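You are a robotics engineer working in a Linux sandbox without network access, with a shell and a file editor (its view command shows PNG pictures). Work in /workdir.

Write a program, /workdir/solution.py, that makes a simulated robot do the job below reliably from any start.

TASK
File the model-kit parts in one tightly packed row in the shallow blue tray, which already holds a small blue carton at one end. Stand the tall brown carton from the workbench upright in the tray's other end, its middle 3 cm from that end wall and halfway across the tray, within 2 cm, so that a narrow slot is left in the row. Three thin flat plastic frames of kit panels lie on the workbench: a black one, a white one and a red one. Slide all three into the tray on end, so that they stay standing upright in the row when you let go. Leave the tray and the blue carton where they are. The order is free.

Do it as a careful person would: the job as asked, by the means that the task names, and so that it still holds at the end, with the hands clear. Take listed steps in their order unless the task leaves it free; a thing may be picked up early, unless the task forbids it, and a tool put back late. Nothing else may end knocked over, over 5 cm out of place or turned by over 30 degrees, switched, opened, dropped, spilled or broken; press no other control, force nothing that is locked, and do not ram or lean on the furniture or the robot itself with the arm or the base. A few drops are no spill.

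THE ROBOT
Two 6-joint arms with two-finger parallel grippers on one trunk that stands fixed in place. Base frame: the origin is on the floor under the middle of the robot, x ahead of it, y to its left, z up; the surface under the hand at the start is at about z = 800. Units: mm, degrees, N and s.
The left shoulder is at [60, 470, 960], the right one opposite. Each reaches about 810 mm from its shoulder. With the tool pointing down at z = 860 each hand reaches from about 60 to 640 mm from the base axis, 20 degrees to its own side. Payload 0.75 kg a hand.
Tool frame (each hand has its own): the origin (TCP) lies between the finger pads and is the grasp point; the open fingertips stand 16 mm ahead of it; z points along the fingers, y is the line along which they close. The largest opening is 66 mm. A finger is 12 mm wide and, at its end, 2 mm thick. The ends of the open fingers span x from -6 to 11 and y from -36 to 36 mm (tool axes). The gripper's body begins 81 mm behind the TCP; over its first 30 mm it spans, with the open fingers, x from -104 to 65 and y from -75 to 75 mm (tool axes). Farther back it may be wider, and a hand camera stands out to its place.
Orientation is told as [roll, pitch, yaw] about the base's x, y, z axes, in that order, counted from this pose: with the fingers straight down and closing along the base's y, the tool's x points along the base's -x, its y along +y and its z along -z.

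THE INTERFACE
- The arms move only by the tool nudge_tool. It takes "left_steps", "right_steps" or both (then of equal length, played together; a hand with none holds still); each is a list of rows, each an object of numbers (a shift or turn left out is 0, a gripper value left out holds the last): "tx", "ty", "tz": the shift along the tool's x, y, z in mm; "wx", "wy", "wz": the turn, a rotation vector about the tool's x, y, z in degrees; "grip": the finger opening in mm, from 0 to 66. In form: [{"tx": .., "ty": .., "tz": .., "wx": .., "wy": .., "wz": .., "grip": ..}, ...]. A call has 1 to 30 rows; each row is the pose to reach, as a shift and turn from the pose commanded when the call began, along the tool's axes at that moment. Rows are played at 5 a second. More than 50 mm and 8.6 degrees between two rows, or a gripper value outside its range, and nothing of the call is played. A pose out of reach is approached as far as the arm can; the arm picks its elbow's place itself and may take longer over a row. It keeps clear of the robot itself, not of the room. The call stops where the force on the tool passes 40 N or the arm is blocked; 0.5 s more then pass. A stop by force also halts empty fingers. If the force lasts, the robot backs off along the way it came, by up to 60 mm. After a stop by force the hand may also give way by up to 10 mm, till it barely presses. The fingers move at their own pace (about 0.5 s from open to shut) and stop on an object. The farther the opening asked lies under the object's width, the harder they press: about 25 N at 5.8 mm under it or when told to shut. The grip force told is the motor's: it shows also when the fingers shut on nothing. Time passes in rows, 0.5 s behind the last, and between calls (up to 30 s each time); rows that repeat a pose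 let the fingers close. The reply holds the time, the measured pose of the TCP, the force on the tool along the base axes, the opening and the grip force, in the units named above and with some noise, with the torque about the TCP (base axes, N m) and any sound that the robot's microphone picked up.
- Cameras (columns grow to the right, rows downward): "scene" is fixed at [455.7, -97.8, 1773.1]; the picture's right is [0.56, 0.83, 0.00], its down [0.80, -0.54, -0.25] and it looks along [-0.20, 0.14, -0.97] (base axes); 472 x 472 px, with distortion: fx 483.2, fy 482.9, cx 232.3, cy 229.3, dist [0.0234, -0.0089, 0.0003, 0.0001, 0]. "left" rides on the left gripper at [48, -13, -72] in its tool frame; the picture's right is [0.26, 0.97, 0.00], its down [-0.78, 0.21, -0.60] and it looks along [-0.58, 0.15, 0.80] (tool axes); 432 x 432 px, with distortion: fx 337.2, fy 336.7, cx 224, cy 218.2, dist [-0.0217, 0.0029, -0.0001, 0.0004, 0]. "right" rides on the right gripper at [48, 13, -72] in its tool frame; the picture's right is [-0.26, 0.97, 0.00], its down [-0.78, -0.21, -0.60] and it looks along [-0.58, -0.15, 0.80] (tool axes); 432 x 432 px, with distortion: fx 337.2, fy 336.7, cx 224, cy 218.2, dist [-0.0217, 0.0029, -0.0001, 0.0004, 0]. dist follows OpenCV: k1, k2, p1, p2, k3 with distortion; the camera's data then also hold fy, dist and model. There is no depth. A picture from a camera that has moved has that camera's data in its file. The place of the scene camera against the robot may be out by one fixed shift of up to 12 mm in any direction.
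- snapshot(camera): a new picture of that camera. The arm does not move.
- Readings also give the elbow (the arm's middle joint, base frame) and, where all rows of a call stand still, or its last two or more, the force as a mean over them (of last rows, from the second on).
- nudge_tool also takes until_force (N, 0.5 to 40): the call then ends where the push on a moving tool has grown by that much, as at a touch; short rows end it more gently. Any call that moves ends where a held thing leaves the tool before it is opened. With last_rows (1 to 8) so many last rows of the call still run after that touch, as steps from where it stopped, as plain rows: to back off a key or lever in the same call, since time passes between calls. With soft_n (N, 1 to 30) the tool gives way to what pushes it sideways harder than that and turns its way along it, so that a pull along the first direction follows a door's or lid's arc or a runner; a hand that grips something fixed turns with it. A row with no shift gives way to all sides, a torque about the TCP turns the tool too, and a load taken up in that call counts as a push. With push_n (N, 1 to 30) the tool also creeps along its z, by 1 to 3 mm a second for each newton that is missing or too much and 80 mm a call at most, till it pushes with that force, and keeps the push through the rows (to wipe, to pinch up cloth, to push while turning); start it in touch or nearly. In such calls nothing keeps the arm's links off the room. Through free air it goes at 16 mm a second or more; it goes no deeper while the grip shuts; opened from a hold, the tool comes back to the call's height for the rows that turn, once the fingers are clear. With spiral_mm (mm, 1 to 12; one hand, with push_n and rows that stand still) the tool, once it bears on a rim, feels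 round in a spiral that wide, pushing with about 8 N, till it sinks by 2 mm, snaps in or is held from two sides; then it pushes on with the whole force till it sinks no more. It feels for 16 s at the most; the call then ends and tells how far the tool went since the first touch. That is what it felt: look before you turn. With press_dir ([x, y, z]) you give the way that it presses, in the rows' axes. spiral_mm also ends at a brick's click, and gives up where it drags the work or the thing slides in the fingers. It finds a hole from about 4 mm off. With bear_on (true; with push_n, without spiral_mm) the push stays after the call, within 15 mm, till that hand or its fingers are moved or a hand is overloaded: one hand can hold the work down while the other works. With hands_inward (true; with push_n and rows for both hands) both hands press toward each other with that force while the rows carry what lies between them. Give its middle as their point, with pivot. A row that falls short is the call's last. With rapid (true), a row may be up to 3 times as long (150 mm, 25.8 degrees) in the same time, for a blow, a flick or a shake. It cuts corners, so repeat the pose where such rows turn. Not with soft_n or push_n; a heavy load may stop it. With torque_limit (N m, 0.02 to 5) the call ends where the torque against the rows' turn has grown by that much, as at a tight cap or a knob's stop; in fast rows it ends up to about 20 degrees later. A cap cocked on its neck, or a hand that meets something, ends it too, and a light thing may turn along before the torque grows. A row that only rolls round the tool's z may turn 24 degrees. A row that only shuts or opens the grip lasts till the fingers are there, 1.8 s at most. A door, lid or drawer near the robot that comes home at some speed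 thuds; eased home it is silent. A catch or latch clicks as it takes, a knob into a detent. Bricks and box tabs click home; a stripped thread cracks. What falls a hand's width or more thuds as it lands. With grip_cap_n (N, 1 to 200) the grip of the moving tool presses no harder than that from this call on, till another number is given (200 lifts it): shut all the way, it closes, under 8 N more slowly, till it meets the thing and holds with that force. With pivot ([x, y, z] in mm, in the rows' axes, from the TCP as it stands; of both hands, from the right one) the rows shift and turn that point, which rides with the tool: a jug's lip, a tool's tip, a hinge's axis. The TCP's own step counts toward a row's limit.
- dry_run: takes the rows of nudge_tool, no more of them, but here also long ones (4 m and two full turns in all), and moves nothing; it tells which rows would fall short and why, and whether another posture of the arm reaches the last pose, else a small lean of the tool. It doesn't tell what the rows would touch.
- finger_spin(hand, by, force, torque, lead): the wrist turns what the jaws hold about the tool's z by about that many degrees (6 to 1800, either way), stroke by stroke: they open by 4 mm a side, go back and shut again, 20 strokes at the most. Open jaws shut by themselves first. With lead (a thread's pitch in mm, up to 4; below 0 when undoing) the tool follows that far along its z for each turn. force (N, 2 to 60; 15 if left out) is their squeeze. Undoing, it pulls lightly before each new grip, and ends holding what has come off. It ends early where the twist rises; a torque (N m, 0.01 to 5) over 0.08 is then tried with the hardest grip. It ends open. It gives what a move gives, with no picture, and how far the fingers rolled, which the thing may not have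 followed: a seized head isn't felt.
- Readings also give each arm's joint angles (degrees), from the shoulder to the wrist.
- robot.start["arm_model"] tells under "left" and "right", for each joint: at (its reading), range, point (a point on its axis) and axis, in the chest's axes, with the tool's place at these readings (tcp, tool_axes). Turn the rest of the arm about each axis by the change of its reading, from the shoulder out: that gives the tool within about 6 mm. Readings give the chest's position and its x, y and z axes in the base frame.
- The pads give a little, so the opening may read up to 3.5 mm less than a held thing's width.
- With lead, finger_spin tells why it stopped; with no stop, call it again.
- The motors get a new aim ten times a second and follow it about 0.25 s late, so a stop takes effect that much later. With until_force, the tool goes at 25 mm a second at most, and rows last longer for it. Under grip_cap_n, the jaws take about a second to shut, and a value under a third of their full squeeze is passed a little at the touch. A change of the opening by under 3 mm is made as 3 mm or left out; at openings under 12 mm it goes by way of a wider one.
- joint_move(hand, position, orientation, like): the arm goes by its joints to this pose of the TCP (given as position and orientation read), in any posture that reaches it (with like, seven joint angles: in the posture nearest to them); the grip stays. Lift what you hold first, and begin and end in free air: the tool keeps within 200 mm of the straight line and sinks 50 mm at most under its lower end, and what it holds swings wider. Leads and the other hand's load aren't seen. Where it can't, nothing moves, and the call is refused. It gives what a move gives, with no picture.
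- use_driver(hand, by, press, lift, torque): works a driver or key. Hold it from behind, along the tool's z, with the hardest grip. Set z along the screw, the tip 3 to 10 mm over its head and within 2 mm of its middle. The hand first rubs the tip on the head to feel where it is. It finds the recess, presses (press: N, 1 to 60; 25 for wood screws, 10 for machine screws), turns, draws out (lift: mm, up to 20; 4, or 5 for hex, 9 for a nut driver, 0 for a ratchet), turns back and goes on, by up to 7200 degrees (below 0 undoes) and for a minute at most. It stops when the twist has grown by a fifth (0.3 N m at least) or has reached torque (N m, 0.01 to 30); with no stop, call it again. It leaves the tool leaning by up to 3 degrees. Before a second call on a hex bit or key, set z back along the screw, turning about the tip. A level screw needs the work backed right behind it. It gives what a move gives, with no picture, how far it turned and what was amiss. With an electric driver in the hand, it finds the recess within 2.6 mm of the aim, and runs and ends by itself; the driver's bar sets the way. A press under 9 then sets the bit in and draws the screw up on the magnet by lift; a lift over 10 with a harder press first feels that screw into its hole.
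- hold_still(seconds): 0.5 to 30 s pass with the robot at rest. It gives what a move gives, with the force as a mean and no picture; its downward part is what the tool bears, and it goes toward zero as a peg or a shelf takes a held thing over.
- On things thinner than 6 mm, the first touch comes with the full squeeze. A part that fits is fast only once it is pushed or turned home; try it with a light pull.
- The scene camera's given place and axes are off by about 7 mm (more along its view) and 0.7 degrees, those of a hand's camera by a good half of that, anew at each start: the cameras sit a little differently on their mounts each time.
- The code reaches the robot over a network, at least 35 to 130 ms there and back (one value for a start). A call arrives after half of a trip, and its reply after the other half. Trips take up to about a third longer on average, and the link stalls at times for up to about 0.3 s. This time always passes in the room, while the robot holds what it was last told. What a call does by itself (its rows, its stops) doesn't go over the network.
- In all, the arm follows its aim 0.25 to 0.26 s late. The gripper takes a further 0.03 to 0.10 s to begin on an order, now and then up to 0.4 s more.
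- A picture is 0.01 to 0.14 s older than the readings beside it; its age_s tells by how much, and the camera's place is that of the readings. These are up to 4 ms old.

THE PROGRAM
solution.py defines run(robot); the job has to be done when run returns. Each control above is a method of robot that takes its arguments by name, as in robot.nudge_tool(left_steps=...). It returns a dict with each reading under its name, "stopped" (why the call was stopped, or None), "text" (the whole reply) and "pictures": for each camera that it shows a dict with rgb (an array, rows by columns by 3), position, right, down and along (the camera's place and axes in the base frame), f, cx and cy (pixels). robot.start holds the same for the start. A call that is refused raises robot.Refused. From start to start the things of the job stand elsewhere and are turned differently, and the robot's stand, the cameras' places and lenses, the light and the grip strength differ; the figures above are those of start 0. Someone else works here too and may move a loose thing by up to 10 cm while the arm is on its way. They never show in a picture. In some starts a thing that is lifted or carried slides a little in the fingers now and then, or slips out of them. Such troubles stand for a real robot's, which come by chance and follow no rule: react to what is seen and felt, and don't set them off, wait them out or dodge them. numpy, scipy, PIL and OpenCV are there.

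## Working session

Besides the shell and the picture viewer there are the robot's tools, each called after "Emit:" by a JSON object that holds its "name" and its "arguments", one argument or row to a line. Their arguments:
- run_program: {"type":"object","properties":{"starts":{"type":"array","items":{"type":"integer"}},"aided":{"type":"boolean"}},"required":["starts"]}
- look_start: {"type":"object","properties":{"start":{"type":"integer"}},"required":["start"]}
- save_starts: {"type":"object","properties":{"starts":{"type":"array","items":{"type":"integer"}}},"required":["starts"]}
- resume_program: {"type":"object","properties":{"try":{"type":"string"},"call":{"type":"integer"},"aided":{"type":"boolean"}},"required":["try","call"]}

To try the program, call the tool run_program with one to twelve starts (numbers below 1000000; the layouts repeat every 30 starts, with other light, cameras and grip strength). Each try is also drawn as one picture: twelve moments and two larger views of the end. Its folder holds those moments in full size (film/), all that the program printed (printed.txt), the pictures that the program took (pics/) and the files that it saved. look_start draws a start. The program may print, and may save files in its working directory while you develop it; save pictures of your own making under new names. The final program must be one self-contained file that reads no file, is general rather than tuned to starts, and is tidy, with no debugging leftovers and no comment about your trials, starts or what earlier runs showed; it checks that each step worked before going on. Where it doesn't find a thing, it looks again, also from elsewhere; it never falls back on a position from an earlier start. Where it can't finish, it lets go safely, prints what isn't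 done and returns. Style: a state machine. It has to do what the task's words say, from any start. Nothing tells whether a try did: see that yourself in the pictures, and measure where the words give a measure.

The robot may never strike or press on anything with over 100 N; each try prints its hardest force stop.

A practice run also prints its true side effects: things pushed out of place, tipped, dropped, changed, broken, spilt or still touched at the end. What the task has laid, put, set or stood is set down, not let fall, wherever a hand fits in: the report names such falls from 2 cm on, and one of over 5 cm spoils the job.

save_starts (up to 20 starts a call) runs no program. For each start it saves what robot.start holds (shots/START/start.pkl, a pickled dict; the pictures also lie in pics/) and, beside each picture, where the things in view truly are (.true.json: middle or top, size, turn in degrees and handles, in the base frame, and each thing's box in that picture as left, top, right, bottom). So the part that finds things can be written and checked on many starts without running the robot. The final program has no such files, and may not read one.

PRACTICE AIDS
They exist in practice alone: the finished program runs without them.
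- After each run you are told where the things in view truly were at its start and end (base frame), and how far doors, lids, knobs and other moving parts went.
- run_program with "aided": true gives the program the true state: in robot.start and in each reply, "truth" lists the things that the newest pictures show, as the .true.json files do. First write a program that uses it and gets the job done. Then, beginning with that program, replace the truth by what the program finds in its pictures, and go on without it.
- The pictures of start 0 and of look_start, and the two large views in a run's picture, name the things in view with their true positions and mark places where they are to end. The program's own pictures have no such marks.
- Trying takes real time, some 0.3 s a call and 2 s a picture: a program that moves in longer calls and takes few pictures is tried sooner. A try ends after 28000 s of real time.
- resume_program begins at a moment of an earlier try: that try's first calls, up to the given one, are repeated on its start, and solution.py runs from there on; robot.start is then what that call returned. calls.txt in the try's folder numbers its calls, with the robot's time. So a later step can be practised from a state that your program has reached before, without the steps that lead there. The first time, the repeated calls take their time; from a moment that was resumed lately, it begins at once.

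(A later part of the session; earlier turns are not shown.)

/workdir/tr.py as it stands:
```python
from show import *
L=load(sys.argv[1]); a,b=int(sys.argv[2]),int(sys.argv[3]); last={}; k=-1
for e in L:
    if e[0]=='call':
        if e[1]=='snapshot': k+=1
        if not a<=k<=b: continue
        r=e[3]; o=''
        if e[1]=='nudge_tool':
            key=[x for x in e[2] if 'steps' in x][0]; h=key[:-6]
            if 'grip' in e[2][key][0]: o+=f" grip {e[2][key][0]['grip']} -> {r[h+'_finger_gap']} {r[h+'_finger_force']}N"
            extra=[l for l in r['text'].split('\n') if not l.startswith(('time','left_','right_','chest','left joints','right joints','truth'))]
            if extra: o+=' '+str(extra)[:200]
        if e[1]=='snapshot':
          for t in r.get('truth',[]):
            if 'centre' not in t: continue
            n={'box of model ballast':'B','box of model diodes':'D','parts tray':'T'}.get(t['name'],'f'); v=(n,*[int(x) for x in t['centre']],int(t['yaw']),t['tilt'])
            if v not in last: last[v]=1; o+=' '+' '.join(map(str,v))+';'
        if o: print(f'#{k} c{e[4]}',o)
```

Emit:
{"name": "run_program", "arguments": {
  "starts": [60,63,65,66,69,71,78],
  "aided": true
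}}

```text
start 60: the program ran to its end; ended at 320 s after 189 calls; force stops 0; side effects: none; picture: runs/031_start60/film.png
truly, at the start (base frame, mm): box of model ballast middle [413.0, 262.0, 845.0], turned 0.0 degrees; sprue of kit panels middle [405.0, -192.0, 801.0], turned 55.0 degrees; helping-hands stand middle [650.0, 86.0, 851.0], turned -92.0 degrees; sprue of kit panels middle [274.0, 143.0, 801.0], turned -66.0 degrees; sprue of kit panels middle [328.0, 344.0, 801.0], turned -77.0 degrees; box of model diodes middle [400.0, -30.0, 839.0], turned -90.0 degrees; parts tray middle [400.0, 0.0, 812.0], turned -90.0 degrees; small craft mat middle [554.0, -72.0, 803.0], turned -90.0 degrees; magnifier middle [569.0, 84.0, 856.0], turned to -0.2 degrees (shut -5.0, open 95.0); yellow strip lead middle [665.0, -101.0, 881.0]; magnifier wing nut middle [626.0, 80.0, 886.0], turned to 0.0 degrees (shut -180.0, open 90.0); clip arm middle [664.0, 26.0, 921.0], turned to -0.0 degrees (shut -60.0, open 60.0); blue strip lead middle [654.0, -38.0, 846.0]; wired light strip middle [676.0, 18.0, 947.0], turned -97.0 degrees; crocodile clip middle [674.0, 23.0, 927.0], turned to -0.1 degrees (shut 0.0, open 26.0); pliers handle middle [644.0, -164.0, 828.0], turned to 34.0 degrees (shut 0.0, open 50.0)
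truly, at the end (base frame, mm): box of model ballast middle [427.0, 25.0, 849.0], turned -6.0 degrees; sprue of kit panels middle [405.0, -192.0, 801.0], turned 55.0 degrees; helping-hands stand middle [650.0, 86.0, 851.0], turned -92.0 degrees; sprue of kit panels middle [274.0, 143.0, 801.0], turned -66.0 degrees; sprue of kit panels middle [328.0, 344.0, 801.0], turned -77.0 degrees; model wall panel middle [410.0, -700.0, 801.0], turned -90.0 degrees; sponge middle [290.0, -780.0, 816.0]; model entrance steps middle [530.0, 510.0, 806.0], turned -86.0 degrees; wire spool middle [609.0, -679.0, 815.0], turned 60.0 degrees; model platform panel middle [410.0, -860.0, 801.0], turned -90.0 degrees; art brush middle [500.0, -820.0, 805.0], turned -92.0 degrees; green circuit board middle [625.0, 452.0, 801.0], turned -98.0 degrees; notched model roof middle [570.0, 350.0, 810.0], turned -84.0 degrees; art brush middle [530.0, -820.0, 805.0], turned -87.0 degrees
truly, parts that move: magnifier turns from -5 (shut) to 95 (open) degrees: -0.2 at the start, -0.2 to -0.2 on the way, -0.2 at the end; magnifier wing nut turns from -180 (shut) to 90 (open) degrees: 0 at the start, 0 to 0 on the way, 0 at the end; clip arm turns from -60 (shut) to 60 (open) degrees: -0 at the start, -0 to -0 on the way, -0 at the end; crocodile clip turns from 0 (shut) to 26 (open) degrees: -0.1 at the start, -0.1 to -0.1 on the way, -0.1 at the end; pliers handle turns from 0 (shut) to 50 (open) degrees: 34 at the start, 34 to 34 on the way, 34 at the end; spare clamp pin turns from -50 (shut) to 50 (open) degrees: -0 at the start, -0 to -0 on the way, -0 at the end; spare-clamp wing nut turns from -180 (shut) to 90 (open) degrees: -0 at the start, -0 to -0 on the way, -0 at the end; stand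 cross bar turns from -60 (shut) to 60 (open) degrees: -0 at the start, -0 to -0 on the way, -0 at the end
forced drop at 5
STAND_CARTON: dropped
LAY_DOWN: the right arm cannot reach [403.  34. 950.]
STAND_CARTON: the brown carton is not to be seen over the tray
Not done. Missing from the row: white, red, black

start 63: the program ran to its end; ended at 447 s after 283 calls; force stops 0; side effects: none; picture: runs/031_start63/film.png
truly, at the start (base frame, mm): box of model ballast middle [404.0, 156.0, 845.0], turned 0.0 degrees; parts tray top [400.0, -50.0, 804.0], turned -90.0 degrees; sprue of kit panels middle [284.0, -350.0, 801.0], turned -144.0 degrees; helping-hands stand middle [650.0, 36.0, 851.0], turned -92.0 degrees; sprue of kit panels middle [252.0, 132.0, 801.0], turned 69.0 degrees; sprue of kit panels middle [367.0, 264.0, 801.0], turned 59.0 degrees; box of model diodes middle [400.0, -80.0, 839.0], turned -90.0 degrees; parts tray middle [400.0, -50.0, 812.0], turned -90.0 degrees; small craft mat middle [554.0, -122.0, 803.0], turned -90.0 degrees; magnifier middle [569.0, 34.0, 856.0], turned to -0.2 degrees (shut -5.0, open 95.0); clip wing nut middle [647.0, -13.0, 895.0], turned to 0.0 degrees (shut -180.0, open 90.0); magnifier wing nut middle [625.0, 30.0, 886.0], turned to 0.0 degrees (shut -180.0, open 90.0); yellow strip lead middle [664.0, -151.0, 881.0]; clip arm middle [664.0, -24.0, 921.0], turned to -0.0 degrees (shut -60.0, open 60.0); blue strip lead middle [654.0, -88.0, 846.0]; wired light strip middle [676.0, -32.0, 947.0], turned -97.0 degrees
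truly, at the end (base frame, mm): box of model ballast middle [411.0, -17.0, 849.0], turned 2.0 degrees; sprue of kit panels middle [284.0, -350.0, 801.0], turned -144.0 degrees; helping-hands stand middle [650.0, 36.0, 851.0], turned -92.0 degrees; sprue of kit panels middle [252.0, 132.0, 801.0], turned 69.0 degrees; sprue of kit panels middle [367.0, 264.0, 801.0], turned 59.0 degrees; model wall panel middle [410.0, -750.0, 801.0], turned -90.0 degrees; model entrance steps middle [530.0, 460.0, 806.0], turned -86.0 degrees; sponge middle [290.0, -830.0, 816.0]; wire spool middle [608.0, -729.0, 815.0], turned 60.0 degrees
truly, parts that move: magnifier turns from -5 (shut) to 95 (open) degrees: -0.2 at the start, -0.2 to -0.2 on the way, -0.2 at the end; clip wing nut turns from -180 (shut) to 90 (open) degrees: 0 at the start, 0 to 0 on the way, 0 at the end; magnifier wing nut turns from -180 (shut) to 90 (open) degrees: 0 at the start, 0 to 0 on the way, 0 at the end; clip arm turns from -60 (shut) to 60 (open) degrees: -0 at the start, -0 to -0 on the way, -0 at the end; spare clamp pin turns from -50 (shut) to 50 (open) degrees: -0 at the start, -0 to -0 on the way, -0 at the end; spare-clamp wing nut turns from -180 (shut) to 90 (open) degrees: -0 at the start, -0 to -0 on the way, -0 at the end; stand cross bar turns from -60 (shut) to 60 (open) degrees: -0 at the start, -0 to -0 on the way, -0 at the end; bar wing nut turns from -180 (shut) to 90 (open) degrees: -0 at the start, -0 to -0 on the way, -0 at the end
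forced drop at 5
STAND_CARTON: dropped
RELEASE_CARTON: the brown carton does not stand against the tray's end wall
STAND_CARTON: the brown carton is held up on the tray's rim
STAND_CARTON: the brown carton is held up on the tray's rim
GRASP: stopped in row 6 (left hand): the held thing left the tool
Not done. Missing from the row: brown, white, red, black

start 65: the program ran to its end; ended at 213 s after 120 calls; force stops 0; side effects: none; picture: runs/031_start65/film.png
truly, at the start (base frame, mm): box of model ballast middle [392.0, 229.0, 845.0], turned 0.0 degrees; parts tray top [400.0, -50.0, 804.0], turned -90.0 degrees; sprue of kit panels middle [315.0, -312.0, 801.0], turned -114.0 degrees; helping-hands stand middle [650.0, 36.0, 851.0], turned -91.0 degrees; sprue of kit panels middle [372.0, 112.0, 801.0], turned -145.0 degrees; sprue of kit panels middle [268.0, 193.0, 801.0], turned 113.0 degrees; box of model diodes middle [400.0, -80.0, 839.0], turned -90.0 degrees; parts tray middle [400.0, -50.0, 812.0], turned -90.0 degrees; small craft mat middle [554.0, -122.0, 803.0], turned -90.0 degrees; magnifier middle [569.0, 35.0, 856.0], turned to -0.2 degrees (shut -5.0, open 95.0); yellow strip lead middle [665.0, -151.0, 881.0]; clip wing nut middle [647.0, -13.0, 895.0], turned to 0.0 degrees (shut -180.0, open 90.0); clip arm middle [664.0, -24.0, 921.0], turned to -0.0 degrees (shut -60.0, open 60.0); wired light strip middle [676.0, -32.0, 947.0], turned -97.0 degrees; magnifier wing nut middle [625.0, 31.0, 886.0], turned to 0.0 degrees (shut -180.0, open 90.0); crocodile clip middle [674.0, -26.0, 927.0], turned to -0.1 degrees (shut 0.0, open 26.0)
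truly, at the end (base frame, mm): box of model ballast middle [403.0, -15.0, 849.0], turned -1.0 degrees; sprue of kit panels middle [315.0, -312.0, 801.0], turned -114.0 degrees; helping-hands stand middle [650.0, 36.0, 851.0], turned -91.0 degrees; sprue of kit panels middle [372.0, 112.0, 801.0], turned -145.0 degrees; sprue of kit panels middle [268.0, 193.0, 801.0], turned 113.0 degrees; model wall panel middle [410.0, -750.0, 801.0], turned -90.0 degrees; model entrance steps middle [530.0, 460.0, 806.0], turned -86.0 degrees; sponge middle [290.0, -830.0, 816.0]; wire spool middle [609.0, -729.0, 815.0], turned 60.0 degrees
truly, parts that move: magnifier turns from -5 (shut) to 95 (open) degrees: -0.2 at the start, -0.2 to -0.2 on the way, -0.2 at the end; clip wing nut turns from -180 (shut) to 90 (open) degrees: 0 at the start, 0 to 0 on the way, 0 at the end; clip arm turns from -60 (shut) to 60 (open) degrees: -0 at the start, -0 to -0 on the way, -0 at the end; magnifier wing nut turns from -180 (shut) to 90 (open) degrees: 0 at the start, 0 to 0 on the way, 0 at the end; crocodile clip turns from 0 (shut) to 26 (open) degrees: -0.1 at the start, -0.1 to -0.1 on the way, -0.1 at the end; spare-clamp wing nut turns from -180 (shut) to 90 (open) degrees: -0 at the start, -0 to -0 on the way, -0 at the end; spare clamp pin turns from -50 (shut) to 50 (open) degrees: -0 at the start, -0 to -0 on the way, -0 at the end; stand cross bar turns from -60 (shut) to 60 (open) degrees: -0 at the start, -0 to -0 on the way, -0 at the end
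forced drop at 20
STAND_CARTON: dropped
Not done. Missing from the row: white, red, black

start 66: the program ran to its end; ended at 303 s after 151 calls; force stops 0; side effects: none; picture: runs/031_start66/film.png
truly, at the start (base frame, mm): box of model ballast middle [448.0, 107.0, 845.0], turned 0.0 degrees; sprue of kit panels middle [237.0, -154.0, 801.0], turned -167.0 degrees; helping-hands stand middle [650.0, 36.0, 851.0], turned -91.0 degrees; sprue of kit panels middle [264.0, 125.0, 801.0], turned 128.0 degrees; sprue of kit panels middle [277.0, 272.0, 801.0], turned 82.0 degrees; box of model diodes middle [400.0, -80.0, 839.0], turned -90.0 degrees; parts tray middle [400.0, -50.0, 812.0], turned -90.0 degrees; magnifier middle [569.0, 35.0, 856.0], turned to -0.2 degrees (shut -5.0, open 95.0); small craft mat middle [554.0, -122.0, 803.0], turned -90.0 degrees; magnifier wing nut middle [625.0, 31.0, 886.0], turned to 0.0 degrees (shut -180.0, open 90.0); clip wing nut middle [647.0, -13.0, 895.0], turned to 0.0 degrees (shut -180.0, open 90.0); clip arm middle [664.0, -24.0, 921.0], turned to -0.0 degrees (shut -60.0, open 60.0); wired light strip middle [676.0, -32.0, 947.0], turned -97.0 degrees; crocodile clip middle [674.0, -26.0, 927.0], turned to -0.1 degrees (shut 0.0, open 26.0); blue strip lead middle [654.0, -88.0, 846.0]; stand cross bar middle [650.0, 47.0, 876.0], turned to -0.0 degrees (shut -60.0, open 60.0)
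truly, at the end (base frame, mm): box of model ballast middle [397.0, -24.0, 849.0], turned 0.0 degrees; sprue of kit panels middle [237.0, -154.0, 801.0], turned -167.0 degrees; helping-hands stand middle [650.0, 36.0, 851.0], turned -91.0 degrees; sprue of kit panels middle [264.0, 125.0, 801.0], turned 128.0 degrees; sprue of kit panels middle [277.0, 272.0, 801.0], turned 82.0 degrees; model wall panel middle [410.0, -750.0, 801.0], turned -90.0 degrees; model entrance steps middle [530.0, 460.0, 806.0], turned -86.0 degrees; sponge middle [290.0, -830.0, 816.0]; wire spool middle [609.0, -729.0, 815.0], turned 60.0 degrees
truly, parts that move: magnifier turns from -5 (shut) to 95 (open) degrees: -0.2 at the start, -0.2 to -0.2 on the way, -0.2 at the end; magnifier wing nut turns from -180 (shut) to 90 (open) degrees: 0 at the start, 0 to 0 on the way, 0 at the end; clip wing nut turns from -180 (shut) to 90 (open) degrees: 0 at the start, 0 to 0 on the way, 0 at the end; clip arm turns from -60 (shut) to 60 (open) degrees: -0 at the start, -0 to -0 on the way, -0 at the end; crocodile clip turns from 0 (shut) to 26 (open) degrees: -0.1 at the start, -0.1 to -0.1 on the way, -0.1 at the end; stand cross bar turns from -60 (shut) to 60 (open) degrees: -0 at the start, -0 to -0 on the way, -0 at the end; pliers handle turns from 0 (shut) to 50 (open) degrees: 34 at the start, 34 to 34 on the way, 34 at the end; spare clamp pin turns from -50 (shut) to 50 (open) degrees: -0 at the start, -0 to -0 on the way, -0 at the end
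forced drop at 30
STAND_CARTON: dropped
APPROACH: the left camera does not show the brown one where it was
Not done. Missing from the row: white, red, black

start 69: the program ran to its end; ended at 372 s after 189 calls; force stops 0; side effects: none; picture: runs/031_start69/film.png
truly, at the start (base frame, mm): box of model ballast middle [459.0, 51.0, 845.0], turned 0.0 degrees; parts tray top [450.0, -100.0, 804.0], turned -90.0 degrees; sprue of kit panels middle [443.0, -300.0, 801.0], turned -132.0 degrees; helping-hands stand middle [700.0, -14.0, 851.0], turned -91.0 degrees; sprue of kit panels middle [357.0, 48.0, 801.0], turned 15.0 degrees; sprue of kit panels middle [400.0, 194.0, 801.0], turned 143.0 degrees; cotton rag middle [403.0, 778.0, 801.0], its own corners [[296.0, 875.0, 801.0], [304.0, 677.0, 801.0], [503.0, 685.0, 801.0], [495.0, 882.0, 801.0]], 100% lying open; box of model diodes middle [450.0, -130.0, 839.0], turned -90.0 degrees; wire spool middle [592.0, 730.0, 815.0], turned -90.0 degrees; parts tray middle [450.0, -100.0, 812.0], turned -90.0 degrees; wire spool middle [621.0, 801.0, 815.0], turned -40.0 degrees; soldering iron cord middle [701.0, 631.0, 805.0]; magnifier middle [619.0, -15.0, 856.0], turned to -0.2 degrees (shut -5.0, open 95.0); small craft mat middle [604.0, -172.0, 803.0], turned -90.0 degrees; magnifier wing nut middle [675.0, -19.0, 886.0], turned to 0.0 degrees (shut -180.0, open 90.0); clip wing nut middle [697.0, -63.0, 895.0], turned to 0.0 degrees (shut -180.0, open 90.0)
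truly, at the end (base frame, mm): box of model ballast middle [451.0, -63.0, 849.0], turned 0.0 degrees; sprue of kit panels middle [443.0, -300.0, 801.0], turned -132.0 degrees; helping-hands stand middle [700.0, -14.0, 851.0], turned -91.0 degrees; sprue of kit panels middle [357.0, 48.0, 801.0], turned 15.0 degrees; sprue of kit panels middle [392.0, 203.0, 801.0], turned 160.0 degrees; model wall panel middle [460.0, -800.0, 801.0], turned -90.0 degrees; sponge middle [340.0, -880.0, 816.0]
truly, parts that move: magnifier turns from -5 (shut) to 95 (open) degrees: -0.2 at the start, -0.2 to -0.2 on the way, -0.2 at the end; magnifier wing nut turns from -180 (shut) to 90 (open) degrees: 0 at the start, 0 to 0 on the way, 0 at the end; clip wing nut turns from -180 (shut) to 90 (open) degrees: 0 at the start, 0 to 0 on the way, 0 at the end; clip arm turns from -60 (shut) to 60 (open) degrees: -0 at the start, -0 to -0 on the way, -0 at the end; crocodile clip turns from 0 (shut) to 26 (open) degrees: -0.1 at the start, -0.1 to -0.1 on the way, -0.1 at the end; spare clamp pin turns from -50 (shut) to 50 (open) degrees: -0 at the start, -0 to -0 on the way, -0 at the end; stand cross bar turns from -60 (shut) to 60 (open) degrees: -0 at the start, -0 to -0 on the way, -0 at the end; bar wing nut turns from -180 (shut) to 90 (open) degrees: -0 at the start, -0 to -0 on the way, -0 at the end
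forced drop at 40
STAND_CARTON: dropped
Not done. Missing from the row: white, red, black

start 71: the program ran to its end; ended at 229 s after 131 calls; force stops 0; side effects: none; picture: runs/031_start71/film.png
truly, at the start (base frame, mm): box of model ballast middle [372.0, 110.0, 845.0], turned 0.0 degrees; sprue of kit panels middle [317.0, -279.0, 801.0], turned 89.0 degrees; helping-hands stand middle [650.0, -14.0, 851.0], turned -91.0 degrees; sprue of kit panels middle [325.0, 21.0, 801.0], turned 88.0 degrees; sprue of kit panels middle [308.0, 219.0, 801.0], turned 6.0 degrees; box of model diodes middle [400.0, -130.0, 839.0], turned -90.0 degrees; parts tray middle [400.0, -100.0, 812.0], turned -90.0 degrees; magnifier middle [569.0, -15.0, 856.0], turned to -0.2 degrees (shut -5.0, open 95.0); small craft mat middle [554.0, -172.0, 803.0], turned -90.0 degrees; magnifier wing nut middle [625.0, -19.0, 886.0], turned to 0.0 degrees (shut -180.0, open 90.0); spare clamp pin middle [629.0, 69.0, 851.0], turned to -0.0 degrees (shut -50.0, open 50.0); clip wing nut middle [647.0, -63.0, 895.0], turned to 0.0 degrees (shut -180.0, open 90.0); notched model roof middle [570.0, 250.0, 810.0], turned -84.0 degrees; spare-clamp wing nut middle [639.0, 69.0, 863.0], turned to -0.0 degrees (shut -180.0, open 90.0); clip arm middle [664.0, -74.0, 921.0], turned to -0.0 degrees (shut -60.0, open 60.0); wired light strip middle [676.0, -82.0, 947.0], turned -97.0 degrees
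truly, at the end (base frame, mm): box of model ballast middle [402.0, -64.0, 849.0], turned -1.0 degrees; sprue of kit panels middle [317.0, -279.0, 801.0], turned 89.0 degrees; helping-hands stand middle [650.0, -14.0, 851.0], turned -91.0 degrees; sprue of kit panels middle [325.0, 21.0, 801.0], turned 88.0 degrees; sprue of kit panels middle [308.0, 219.0, 801.0], turned 6.0 degrees; wire spool middle [530.0, 667.0, 815.0], turned 10.0 degrees; model wall panel middle [410.0, -800.0, 801.0], turned -90.0 degrees; model entrance steps middle [530.0, 410.0, 806.0], turned -86.0 degrees; sponge middle [290.0, -880.0, 816.0]; soldering iron cord middle [651.0, 631.0, 805.0]
truly, parts that move: magnifier turns from -5 (shut) to 95 (open) degrees: -0.2 at the start, -0.2 to -0.2 on the way, -0.2 at the end; magnifier wing nut turns from -180 (shut) to 90 (open) degrees: 0 at the start, 0 to 0 on the way, 0 at the end; spare clamp pin turns from -50 (shut) to 50 (open) degrees: -0 at the start, -0 to -0 on the way, -0 at the end; clip wing nut turns from -180 (shut) to 90 (open) degrees: 0 at the start, 0 to 0 on the way, 0 at the end; spare-clamp wing nut turns from -180 (shut) to 90 (open) degrees: -0 at the start, -0 to -0 on the way, -0 at the end; clip arm turns from -60 (shut) to 60 (open) degrees: -0 at the start, -0 to -0 on the way, -0 at the end; crocodile clip turns from 0 (shut) to 26 (open) degrees: -0.1 at the start, -0.1 to -0.1 on the way, -0.1 at the end; stand cross bar turns from -60 (shut) to 60 (open) degrees: -0 at the start, -0 to -0 on the way, -0 at the end
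forced drop at 20
STAND_CARTON: dropped
Not done. Missing from the row: white, red, black

start 78: the program ran to its end; ended at 226 s after 127 calls; force stops 0; side effects: none; picture: runs/031_start78/film.png
truly, at the start (base frame, mm): box of model ballast middle [479.0, 75.0, 845.0], turned 0.0 degrees; sprue of kit panels middle [298.0, -358.0, 801.0], turned 174.0 degrees; helping-hands stand middle [700.0, -14.0, 851.0], turned -92.0 degrees; sprue of kit panels middle [309.0, -23.0, 801.0], turned 57.0 degrees; sprue of kit panels middle [356.0, 123.0, 801.0], turned 63.0 degrees; box of model diodes middle [450.0, -130.0, 839.0], turned -90.0 degrees; parts tray middle [450.0, -100.0, 812.0], turned -90.0 degrees; magnifier middle [619.0, -16.0, 856.0], turned to -0.2 degrees (shut -5.0, open 95.0); small craft mat middle [604.0, -172.0, 803.0], turned -90.0 degrees; magnifier wing nut middle [675.0, -20.0, 886.0], turned to 0.0 degrees (shut -180.0, open 90.0); spare clamp pin middle [679.0, 69.0, 851.0], turned to -0.0 degrees (shut -50.0, open 50.0); spare-clamp wing nut middle [689.0, 69.0, 863.0], turned to -0.0 degrees (shut -180.0, open 90.0); notched model roof middle [620.0, 250.0, 810.0], turned -84.0 degrees; stand cross bar middle [700.0, -3.0, 876.0], turned to -0.0 degrees (shut -60.0, open 60.0); bar wing nut middle [713.0, 4.0, 879.0], turned to -0.0 degrees (shut -180.0, open 90.0); clip wing nut middle [697.0, -63.0, 895.0], turned to 0.0 degrees (shut -180.0, open 90.0)
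truly, at the end (base frame, mm): box of model ballast middle [454.0, -64.0, 849.0], turned 0.0 degrees; sprue of kit panels middle [298.0, -358.0, 801.0], turned 174.0 degrees; helping-hands stand middle [700.0, -14.0, 851.0], turned -92.0 degrees; sprue of kit panels middle [309.0, -23.0, 801.0], turned 57.0 degrees; sprue of kit panels middle [356.0, 123.0, 801.0], turned 63.0 degrees; model wall panel middle [460.0, -800.0, 801.0], turned -90.0 degrees; sponge middle [340.0, -880.0, 816.0]
truly, parts that move: magnifier turns from -5 (shut) to 95 (open) degrees: -0.2 at the start, -0.2 to -0.2 on the way, -0.2 at the end; magnifier wing nut turns from -180 (shut) to 90 (open) degrees: 0 at the start, 0 to 0 on the way, 0 at the end; spare clamp pin turns from -50 (shut) to 50 (open) degrees: -0 at the start, -0 to -0 on the way, -0 at the end; spare-clamp wing nut turns from -180 (shut) to 90 (open) degrees: -0 at the start, -0 to -0 on the way, -0 at the end; stand cross bar turns from -60 (shut) to 60 (open) degrees: -0 at the start, -0 to -0 on the way, -0 at the end; bar wing nut turns from -180 (shut) to 90 (open) degrees: -0 at the start, -0 to -0 on the way, -0 at the end; clip wing nut turns from -180 (shut) to 90 (open) degrees: 0 at the start, 0 to 0 on the way, 0 at the end; pliers handle turns from 0 (shut) to 50 (open) degrees: 34 at the start, 34 to 34 on the way, 34 at the end
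forced drop at 12
STAND_CARTON: dropped
Not done. Missing from the row: white, red, black
```

```bash
cd /workdir && F='s/\| (white|red|black) \[[^]]*\] [0-9. ]*//g'; python3 show.py 031_start60 | sed -n '10,$p' | sed -E "$F" | cut -c1-230; python3 tr.py 031_start60 8 60 | grep -v grip | sed -E 's/ f [-0-9 ]*;//g' | tr '\n' ' '
```

```text
#8 c43 | upset [1.32, 1.05] 1.06 | PLAN | step brown right LAY_DOWN 1.00 15 [400 29 0] | APPROACH
#9 c47 <brown 0.94 0.99> | [0.1 -0.1 -1. ]
#10 c50 <brown 1.00 1.00> | [1. 0.3 -0.3] | miss [3.8 3.3 20.4 0.6 -0.2 0.2]
#11 c56 <brown 0.95 1.00> | [0.9 -0. -0.6] | miss [0.6 -1.1 -0.5 -0.1 -0.2 0.2] | GRASP | LAY_DOWN | down [2. 6.6 18.1 1.8 -1. 0.4] [-3.4 -5. 1.6] | LAY_DOWN: the right arm cannot reach [403. 34. 950.] | RECOVER | SURVEY
#12 c71 | upset [0.76] 1.32 | brown [411 15 172] 0.93 0.98 | PLAN | step brown left STAND_CARTON 0.14 25 [427 25 -8] | APPROACH
#13 c75 <blue 0.77 0.78> | [0.9 4. 1.2]
#14 c78 <blue 0.80 0.79> | [1.1 2.8 0.6]
#15 c81 <blue 0.82 0.75> | [1.9 6.4 2. ]
#16 c84 <blue 0.79 0.85> | [0.8 2.6 0.9]
#17 c88 <brown 0.71 0.92> | [-13.2 0.1 -9.4]
#18 c91 <brown 0.64 0.97> | [-1.6 0.6 -4.6] | miss [-3.5 1.9 14.3 1.2 0.9 2.1]
#19 c95 <brown 0.60 1.00> | [-7.5 1.5 -3.5] | miss [-6.5 1.3 -0.9 0.7 0.1 1.2]
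#20 c98 <brown 0.62 1.00> | [-10.4 3.2 -0.9] | miss [-3.7 1. 0.9 0.3 0.5 0.2]
#21 c101 <brown 0.63 0.97> | [-4.2 1.8 -5.2] | miss [8.8 0.8 -4.8 0.4 -0.3 0.3]
#22 c107 <brown 0.61 0.99> | [-5.2 1. -4.4] | miss [-1.7 -1.2 -0.3 -0.1 0.2 -0.3] | GRASP | STAND_CARTON
#23 c113 <blue 0.90 0.96> <brown 0.33 0.53> | STAND_CARTON: the brown carton is not to be seen over the tray | RECOVER | LAY_DOWN | down [5.4 1.2 2.9 -0.1 -1.2 -0.2] [-8. 11.9 -5.3] | SURVEY
#24 c129 | upset [0.81, 1.06] 1.37 | brown [426 16 174] 0.97 0.99 | PLAN | step brown left STAND_CARTON 0.14 25 [427 25 -8] | APPROACH
#25 c133 <blue 0.83 0.95> | [0.1 7.7 1.4]
#26 c136 <blue 0.78 0.91> | [0.2 4.7 1.4]
#27 c139 <blue 0.79 0.86> | [0.6 10.3 2.6]
#28 c142 <blue 0.80 0.93> | [-0.1 4.2 0.7]
#29 c146 <brown 0.87 0.92> | [8.2 -0.1 3.1]
#30 c149 <brown 0.99 1.00> | [2.5 -1. 1.1] | miss [2.1 -2.4 19.3 0.4 0.1 -0.4]
#31 c153 <brown 0.94 1.00> | [2.7 -0.4 1.2] | miss [-0.2 0.9 1.9 -0.7 -0. -0. ] | GRASP | STAND_CARTON
#32 c159 <blue 0.67 0.95> <brown 0.69 0.61> | carton [1.7 35.5 43.4 -0.1 -0.2 -2.9] [421.5 -8. ]
#33 c162 <blue 0.67 0.95> <brown 0.65 0.57> | carton [1.2 34.2 34.3 0.1 -0. 0.2] [421.4 -8. ]
#34 c165 <blue 0.67 0.94> <brown 0.65 0.59> | carton [0.9 30.7 33.5 -0.2 -0.4 -0.1] [421.4 -8. ]
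#35 c172 <blue 0.66 0.94> <brown 0.61 0.61> | carton [-0.6 29.8 18. -0.3 0.2 -0.1] [421.5 -8. ]
#36 c175 <blue 0.68 0.93> <brown 0.63 0.60> | carton [0. 36.8 3.1 0.2 0.1 -1.6] [421.8 -4.3] | RELEASE_CARTON
#37 c186 <blue 0.62 0.95> <brown 0.89 0.86> | carton [1.9 35.2 3.9 -0.1 -0.3 -2.1] [423.1 -5.8] | SURVEY
#38 c189 | PLAN | Not done. Missing from the row: white, red, black
#8 c43  B 399 29 861 0 21; #9 c47  D 400 -33 839 -90 0; T 400 -1 812 -90 0; #12 c71  B 421 15 858 -8 17; #13 c75  D 416 -41 839 -99 0; T 421 -10 812 -98 0; #23 c113  B 430 24 890 -6 17; #24 c129  B 424 17 849 -5 0; #25 c133  D 417 -45 839 -99 0; T 421 -13 812 -98 0; #32 c159  B 426 24 888 -8 0; D 419 -42 839 -95 0; #33 c162  B 425 20 881 -5 0; #34 c165  B 424 17 880 -6 0; #35 c172  B 423 17 865 -6 0; #36 c175  B 424 27 849 -6 0; D 420 -38 839 -94 0; T 421 -10 812 -96 0; #37 c186  B 427 25 849 -6 0; D 421 -39 839 -94 0; T 422 -11 812 -96 0; 
```

```bash
cd /workdir && F='s/\| (white|red|black) \[[^]]*\] [0-9. ]*//g'; python3 show.py 031_start63 | sed -n '10,42p' | sed -E "$F" | cut -c1-230; python3 tr.py 031_start63 8 42 | grep -v grip | sed -E 's/ f [-0-9 ]*;//g' | tr '\n' ' '; echo; python3 show.py 031_start66 | sed -n '10,$p' | sed -E "$F" | cut -c1-200 | grep -v miss; python3 tr.py 031_start66 8 60 | grep -v grip | sed -E 's/ f [-0-9 ]*;//g' | tr '\n' ' '
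```

```text
#8 c37 <brown 0.92 1.00> | [-2.4 -2.3 0.5] | miss [2.6 0.6 -1.3 0.5 -0.6 -0.6] | GRASP | STAND_CARTON | forced drop at 5 | STAND_CARTON: dropped | RECOVER | SURVEY
#9 c50 | upset [1.3] None | PLAN | step brown right LAY_DOWN 1.00 15 [401 -22 -2] | APPROACH
#10 c54 <brown 1.00 0.98> | [-4.5 -0.9 -1.2]
#11 c57 <brown 0.96 1.00> | [-3.9 -1.2 -1. ] | miss [-1.7 -0.2 16.6 0.4 -0. -0.1]
#12 c61 <brown 0.98 1.00> | [-4. -1. -1.1] | miss [-0.7 0.2 -1.1 0.2 0.4 0.3] | GRASP | LAY_DOWN | down [2.3 0.1 -0.2 0.4 -0.9 0.2] [13.1 21.4 5.9] | SURVEY
#13 c77 | upset [0.79, 0.96] 1.28 | brown [403 -21 0] 0.94 0.86 | PLAN | step brown left STAND_CARTON 0.14 25 [401 -15 -2] | APPROACH
#14 c81 <blue 0.87 0.74> | [0.8 1.4 1.5]
#15 c84 <blue 0.87 0.93> | [1.5 2. 1.2]
#16 c87 <blue 0.89 0.80> | [0.4 5.3 3. ]
#17 c91 <brown 0.90 0.98> | [-0. 0.1 -1.3]
#18 c94 <brown 0.96 1.00> | [-1.8 -1.3 0.7] | miss [-3.2 -0.1 21.4 0.2 -0.2 0.3]
#19 c97 <brown 0.94 1.00> | [-1.8 -0.7 0.5] | miss [0.7 -1.1 1. -0.8 0.1 0. ] | GRASP | STAND_CARTON
#20 c103 <blue 0.88 0.81> <brown 0.70 0.57> | carton [-3.6 31.9 37.3 -0.3 0.5 -0.9] [400.6 -52.1]
#21 c107 <blue 0.85 0.82> <brown 0.73 0.58> | carton [0.1 31.4 36.5 -0.1 0. 2. ] [400.6 -52.1]
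#22 c110 <blue 0.86 0.82> <brown 0.65 0.61> | carton [0.6 30.9 30.4 0.2 0.2 -1.4] [400.6 -52.1]
#23 c116 <blue 0.86 0.81> <brown 0.63 0.63> | carton [2.6 32.5 17. 0.4 0.1 -1.3] [400.7 -52.2]
#24 c119 <blue 0.87 0.81> <brown 0.60 0.65> | carton [-1.1 39.7 1.7 -0.3 0.9 0.6] [400.7 -51.6] | RELEASE_CARTON
#25 c131 <blue 0.83 0.80> <brown 0.62 0.75> | carton [0.2 34.3 4. -0. 0.8 0.2] [400.9 -51.6] | RELEASE_CARTON: the brown carton does not stand against the tray's end wall | RECOVER | SURVEY
#26 c138 | upset [0.8, 0.94] 1.19 | brown [405 -10 0] 0.84 0.87 | PLAN | step brown left STAND_CARTON 0.36 25 [402 -14 -2] | APPROACH
#27 c142 <blue 0.87 0.74> | [0.3 -0. 1.4]
#28 c145 <blue 0.90 0.92> | [1.3 0.1 0.9]
#29 c149 <brown 0.92 0.95> | [-0.8 -0.3 -0.3]
#30 c152 <brown 0.95 1.00> | [-1.3 -1.2 0.8] | miss [-3.2 -3.5 20.7 0.2 -0.1 0.6]
#31 c156 <brown 0.91 1.00> | [-1.1 -0.6 1. ] | miss [-1.2 0.6 -0.5 -0.2 0.3 -0.1] | GRASP | STAND_CARTON
#32 c162 <blue 0.91 0.94> <brown 0.70 0.54> | carton [-0.5 32.6 41.5 -0.2 0.8 -1.5] [400.9 -49.3]
#33 c166 <blue 0.91 0.94> <brown 0.68 0.56> | carton [0.5 31. 37.7 -0.4 0.2 0.4] [400.8 -49.2]
#34 c171 <blue 0.89 0.95> <brown 0.66 0.57> | carton [1.1 31.8 34.4 -0. -0.3 -0.1] [400.8 -49.6] | STAND_CARTON: the brown carton is held up on the tray's rim | RECOVER | LAY_DOWN | down [5. 0.2 -1.1 -0.2 -0.9 -0.2] [9.4 -18.8 1.9
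#35 c194 | upset [0.81, 0.98] 1.20 | brown [407 -9 0] 0.84 0.90 | PLAN | step brown left STAND_CARTON 0.33 25 [402 -12 -2] | APPROACH
#36 c198 <blue 0.84 0.75> | [-1.2 -0.1 1.7]
#37 c201 <blue 0.93 0.91> | [0.2 0.3 0.7]
#38 c205 <brown 0.96 0.94> | [-0.6 0.1 -0.2]
#39 c208 <brown 0.98 1.00> | [-1.6 -1.2 1.1] | miss [-1.3 0.5 17.6 0.4 0. -0. ]
#40 c213 <brown 0.95 1.00> | [-1.1 -1. 0.8] | miss [-1.2 -0. 1.1 0. 0.6 0.4] | GRASP | STAND_CARTON
#8 c37  B 404 156 845 0 0; D 400 -80 839 -90 0; T 400 -50 812 -90 0; #9 c50  B 405 -20 861 -1 21; #10 c54  D 400 -82 839 -91 0; T 401 -50 812 -91 0; #13 c77  B 403 -21 849 0 0; #14 c81  D 402 -80 839 -90 0; T 403 -48 812 -90 0; #20 c103  B 399 -19 886 -2 1; #21 c107  B 403 -20 885 -1 1; #22 c110  B 403 -20 880 -3 0; #23 c116  B 405 -19 867 -2 1; #24 c119  B 403 -10 851 -1 1; D 402 -79 839 -91 0; T 403 -47 812 -91 0; #25 c131  B 405 -10 849 -1 0; #32 c162  B 402 -15 888 -2 0; D 402 -77 839 -90 0; T 403 -45 812 -90 0; #33 c166  B 403 -17 884 0 1; #34 c171  B 403 -16 881 0 1; #35 c194  B 408 -9 849 -1 0; #36 c198  D 403 -77 839 -91 0; T 404 -45 812 -91 0; #41 c219  B 402 -14 888 -2 0; D 403 -71 839 -90 0; T 404 -39 812 -90 0; #42 c222  B 404 -12 883 0 1; 
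#8 c44 | upset [0.82, 1.21] 1.04 | PLAN | step brown left RIGHT_CARTON 0.06 0 None | APPROACH
#9 c48 <brown 0.99 0.79> | [-0.8 -1.9 0.5]
#12 c62 | upset [0.62, 1.04] 1.06 | brown [419 109 168] 0.80 0.65 | PLAN | step brown left STAND_CARTON 1.00 25 [408 -6 0] | APPROACH
#13 c66 <blue 0.92 0.84> | [0.2 1. 0.5]
#14 c70 <brown 0.61 0.68> | APPROACH: the left camera does not show the brown one where it was | RECOVER | SURVEY
#15 c78 | upset [0.61, 1.04] 1.00 | PLAN | step brown left RIGHT_CARTON 0.25 9 None | APPROACH
#16 c82 <brown 0.99 0.73> | [0.7 -3.7 0.1]
#20 c99 | upset [0.58, 0.98] 1.39 | brown [418 68 164] 0.99 1.00 | PLAN | step brown left STAND_CARTON 0.97 30 [406 -14 0] | APPROACH
#21 c103 <blue 0.92 0.85> | [-0.4 1.4 0.1]
#22 c107 <brown 0.87 1.00> | [-1.3 0.2 1.8]
#25 c120 <blue 0.89 0.83> <brown 0.82 0.58> | carton [-1.8 39.6 40.6 -0.4 -0.9 -0.5] [406.4 -52.1]
#26 c123 <blue 0.88 0.83> <brown 0.77 0.60> | carton [-0.6 30.9 37.4 0.1 0. -0.3] [406.4 -52.1]
#27 c127 <blue 0.89 0.83> <brown 0.72 0.59> | carton [-0.8 31.6 31. -0.1 0. 0. ] [406.4 -52.1]
#28 c134 <blue 0.88 0.83> <brown 0.69 0.62> | carton [-1.5 32.4 16.2 0.1 0.3 0.1] [406.5 -52.1]
#29 c137 <blue 0.86 0.83> <brown 0.64 0.64> | carton [-2.1 37.9 2.6 -0.1 0.3 0. ] [406.8 -51.8] | RELEASE_CARTON
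#30 c148 <blue 0.90 0.82> <brown 0.82 0.83> | carton [-1.8 35.8 3.9 -0.1 -0.2 -0.4] [407.2 -52.1] | SURVEY
#31 c151 | PLAN | Not done. Missing from the row: white, red, black
#8 c44  B 404 77 825 -2 90; #9 c48  T 400 -50 812 -90 0; D 400 -80 839 -90 0; #12 c62  B 424 123 825 -12 90; #20 c99  B 410 64 845 -16 0; #21 c103  D 399 -89 839 -89 0; T 399 -60 812 -89 0; #25 c120  B 395 -21 887 0 1; #26 c123  B 397 -30 884 0 1; #27 c127  B 397 -29 878 1 1; #28 c134  B 397 -28 862 1 1; #29 c137  B 397 -22 849 0 0; T 399 -59 812 -89 0; #30 c148  B 397 -24 849 0 0; D 400 -89 839 -89 0; T 399 -60 812 -90 0; 
```

```bash
cd /workdir && cat cl.py; python3 cl.py 031_start63 left 163:180; python3 show.py 031_start63 '16,24,25' 1.3
```

```text
from show import *
L=load(sys.argv[1]); h=sys.argv[2]; ids=eval('np.r_['+sys.argv[3]+']')
for e in L:
    if e[0]=='call' and e[4] in ids and h+'_position' in e[3]:
        r=e[3]; print(e[4],e[1][:5],len(e[2].get(h+'_steps',[])),r['time'],r[h+'_position'],r[h+'_orientation'],r[h+'_force'],r[h+'_finger_gap'],r[h+'_finger_force'],[l for l in r['text'].split('\n') if 'sound' in l or 'heard' in l])
163 nudge 1 269.4 [410.4, -7.8, 929.3] [0.0, -24.0, 2.2] [-9.5, 19.9, -0.6] 48.5 15.4 []
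164 nudge 1 270.2 [409.7, -8.2, 927.6] [-0.5, -23.8, 2.9] [2.1, -5.2, 7.2] 48.5 15.4 []
165 hold_ 0 271.2 [409.6, -8.2, 927.4] [-0.5, -23.7, 3.0] [3.3, -4.7, 6.3] 48.5 15.0 []
167 nudge 1 272.6 [409.8, -8.9, 923.9] [-0.8, -23.9, 3.1] [5.2, -7.0, 8.8] 48.5 15.2 []
168 nudge 1 273.4 [409.7, -8.4, 923.3] [-0.7, -24.1, 3.3] [4.2, -6.8, 8.5] 48.5 15.1 []
169 nudge 1 274.1 [409.6, -8.0, 923.8] [-0.1, -24.2, 2.4] [-11.9, 22.9, -1.9] 48.5 15.3 []
170 hold_ 0 275.2 [409.6, -7.9, 923.9] [-0.1, -24.2, 2.3] [-12.1, 23.0, -2.1] 48.5 15.4 []
172 nudge 2 277.2 [410.2, -8.2, 923.9] [-0.1, -24.4, 2.2] [-5.0, 11.6, 6.6] 48.5 15.7 []
173 nudge 2 278.1 [411.2, -9.5, 921.8] [-0.7, -24.6, 2.6] [6.3, -10.3, 11.4] 48.5 15.5 []
174 nudge 2 279.1 [411.2, -9.9, 920.7] [-0.9, -24.7, 2.7] [6.1, -10.9, 13.2] 48.5 15.3 []
175 nudge 2 280.1 [411.8, -10.5, 920.0] [-1.2, -24.9, 2.9] [4.5, -7.0, 12.2] 48.5 15.0 []
176 nudge 2 281.0 [411.7, -11.2, 916.0] [-1.6, -24.9, 3.3] [6.8, -11.3, 12.7] 48.5 15.2 []
177 nudge 2 282.0 [411.4, -10.9, 916.0] [-1.5, -24.9, 3.3] [5.7, -8.0, 14.1] 48.5 15.5 []
178 nudge 4 283.3 [409.6, -12.6, 927.7] [-1.0, -24.8, 2.4] [0.1, 2.1, -8.8] 48.5 15.1 []
179 nudge 1 284.1 [408.0, -2.9, 917.0] [0.1, -22.9, 2.0] [15.1, -28.0, -0.6] 48.5 15.6 []
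```

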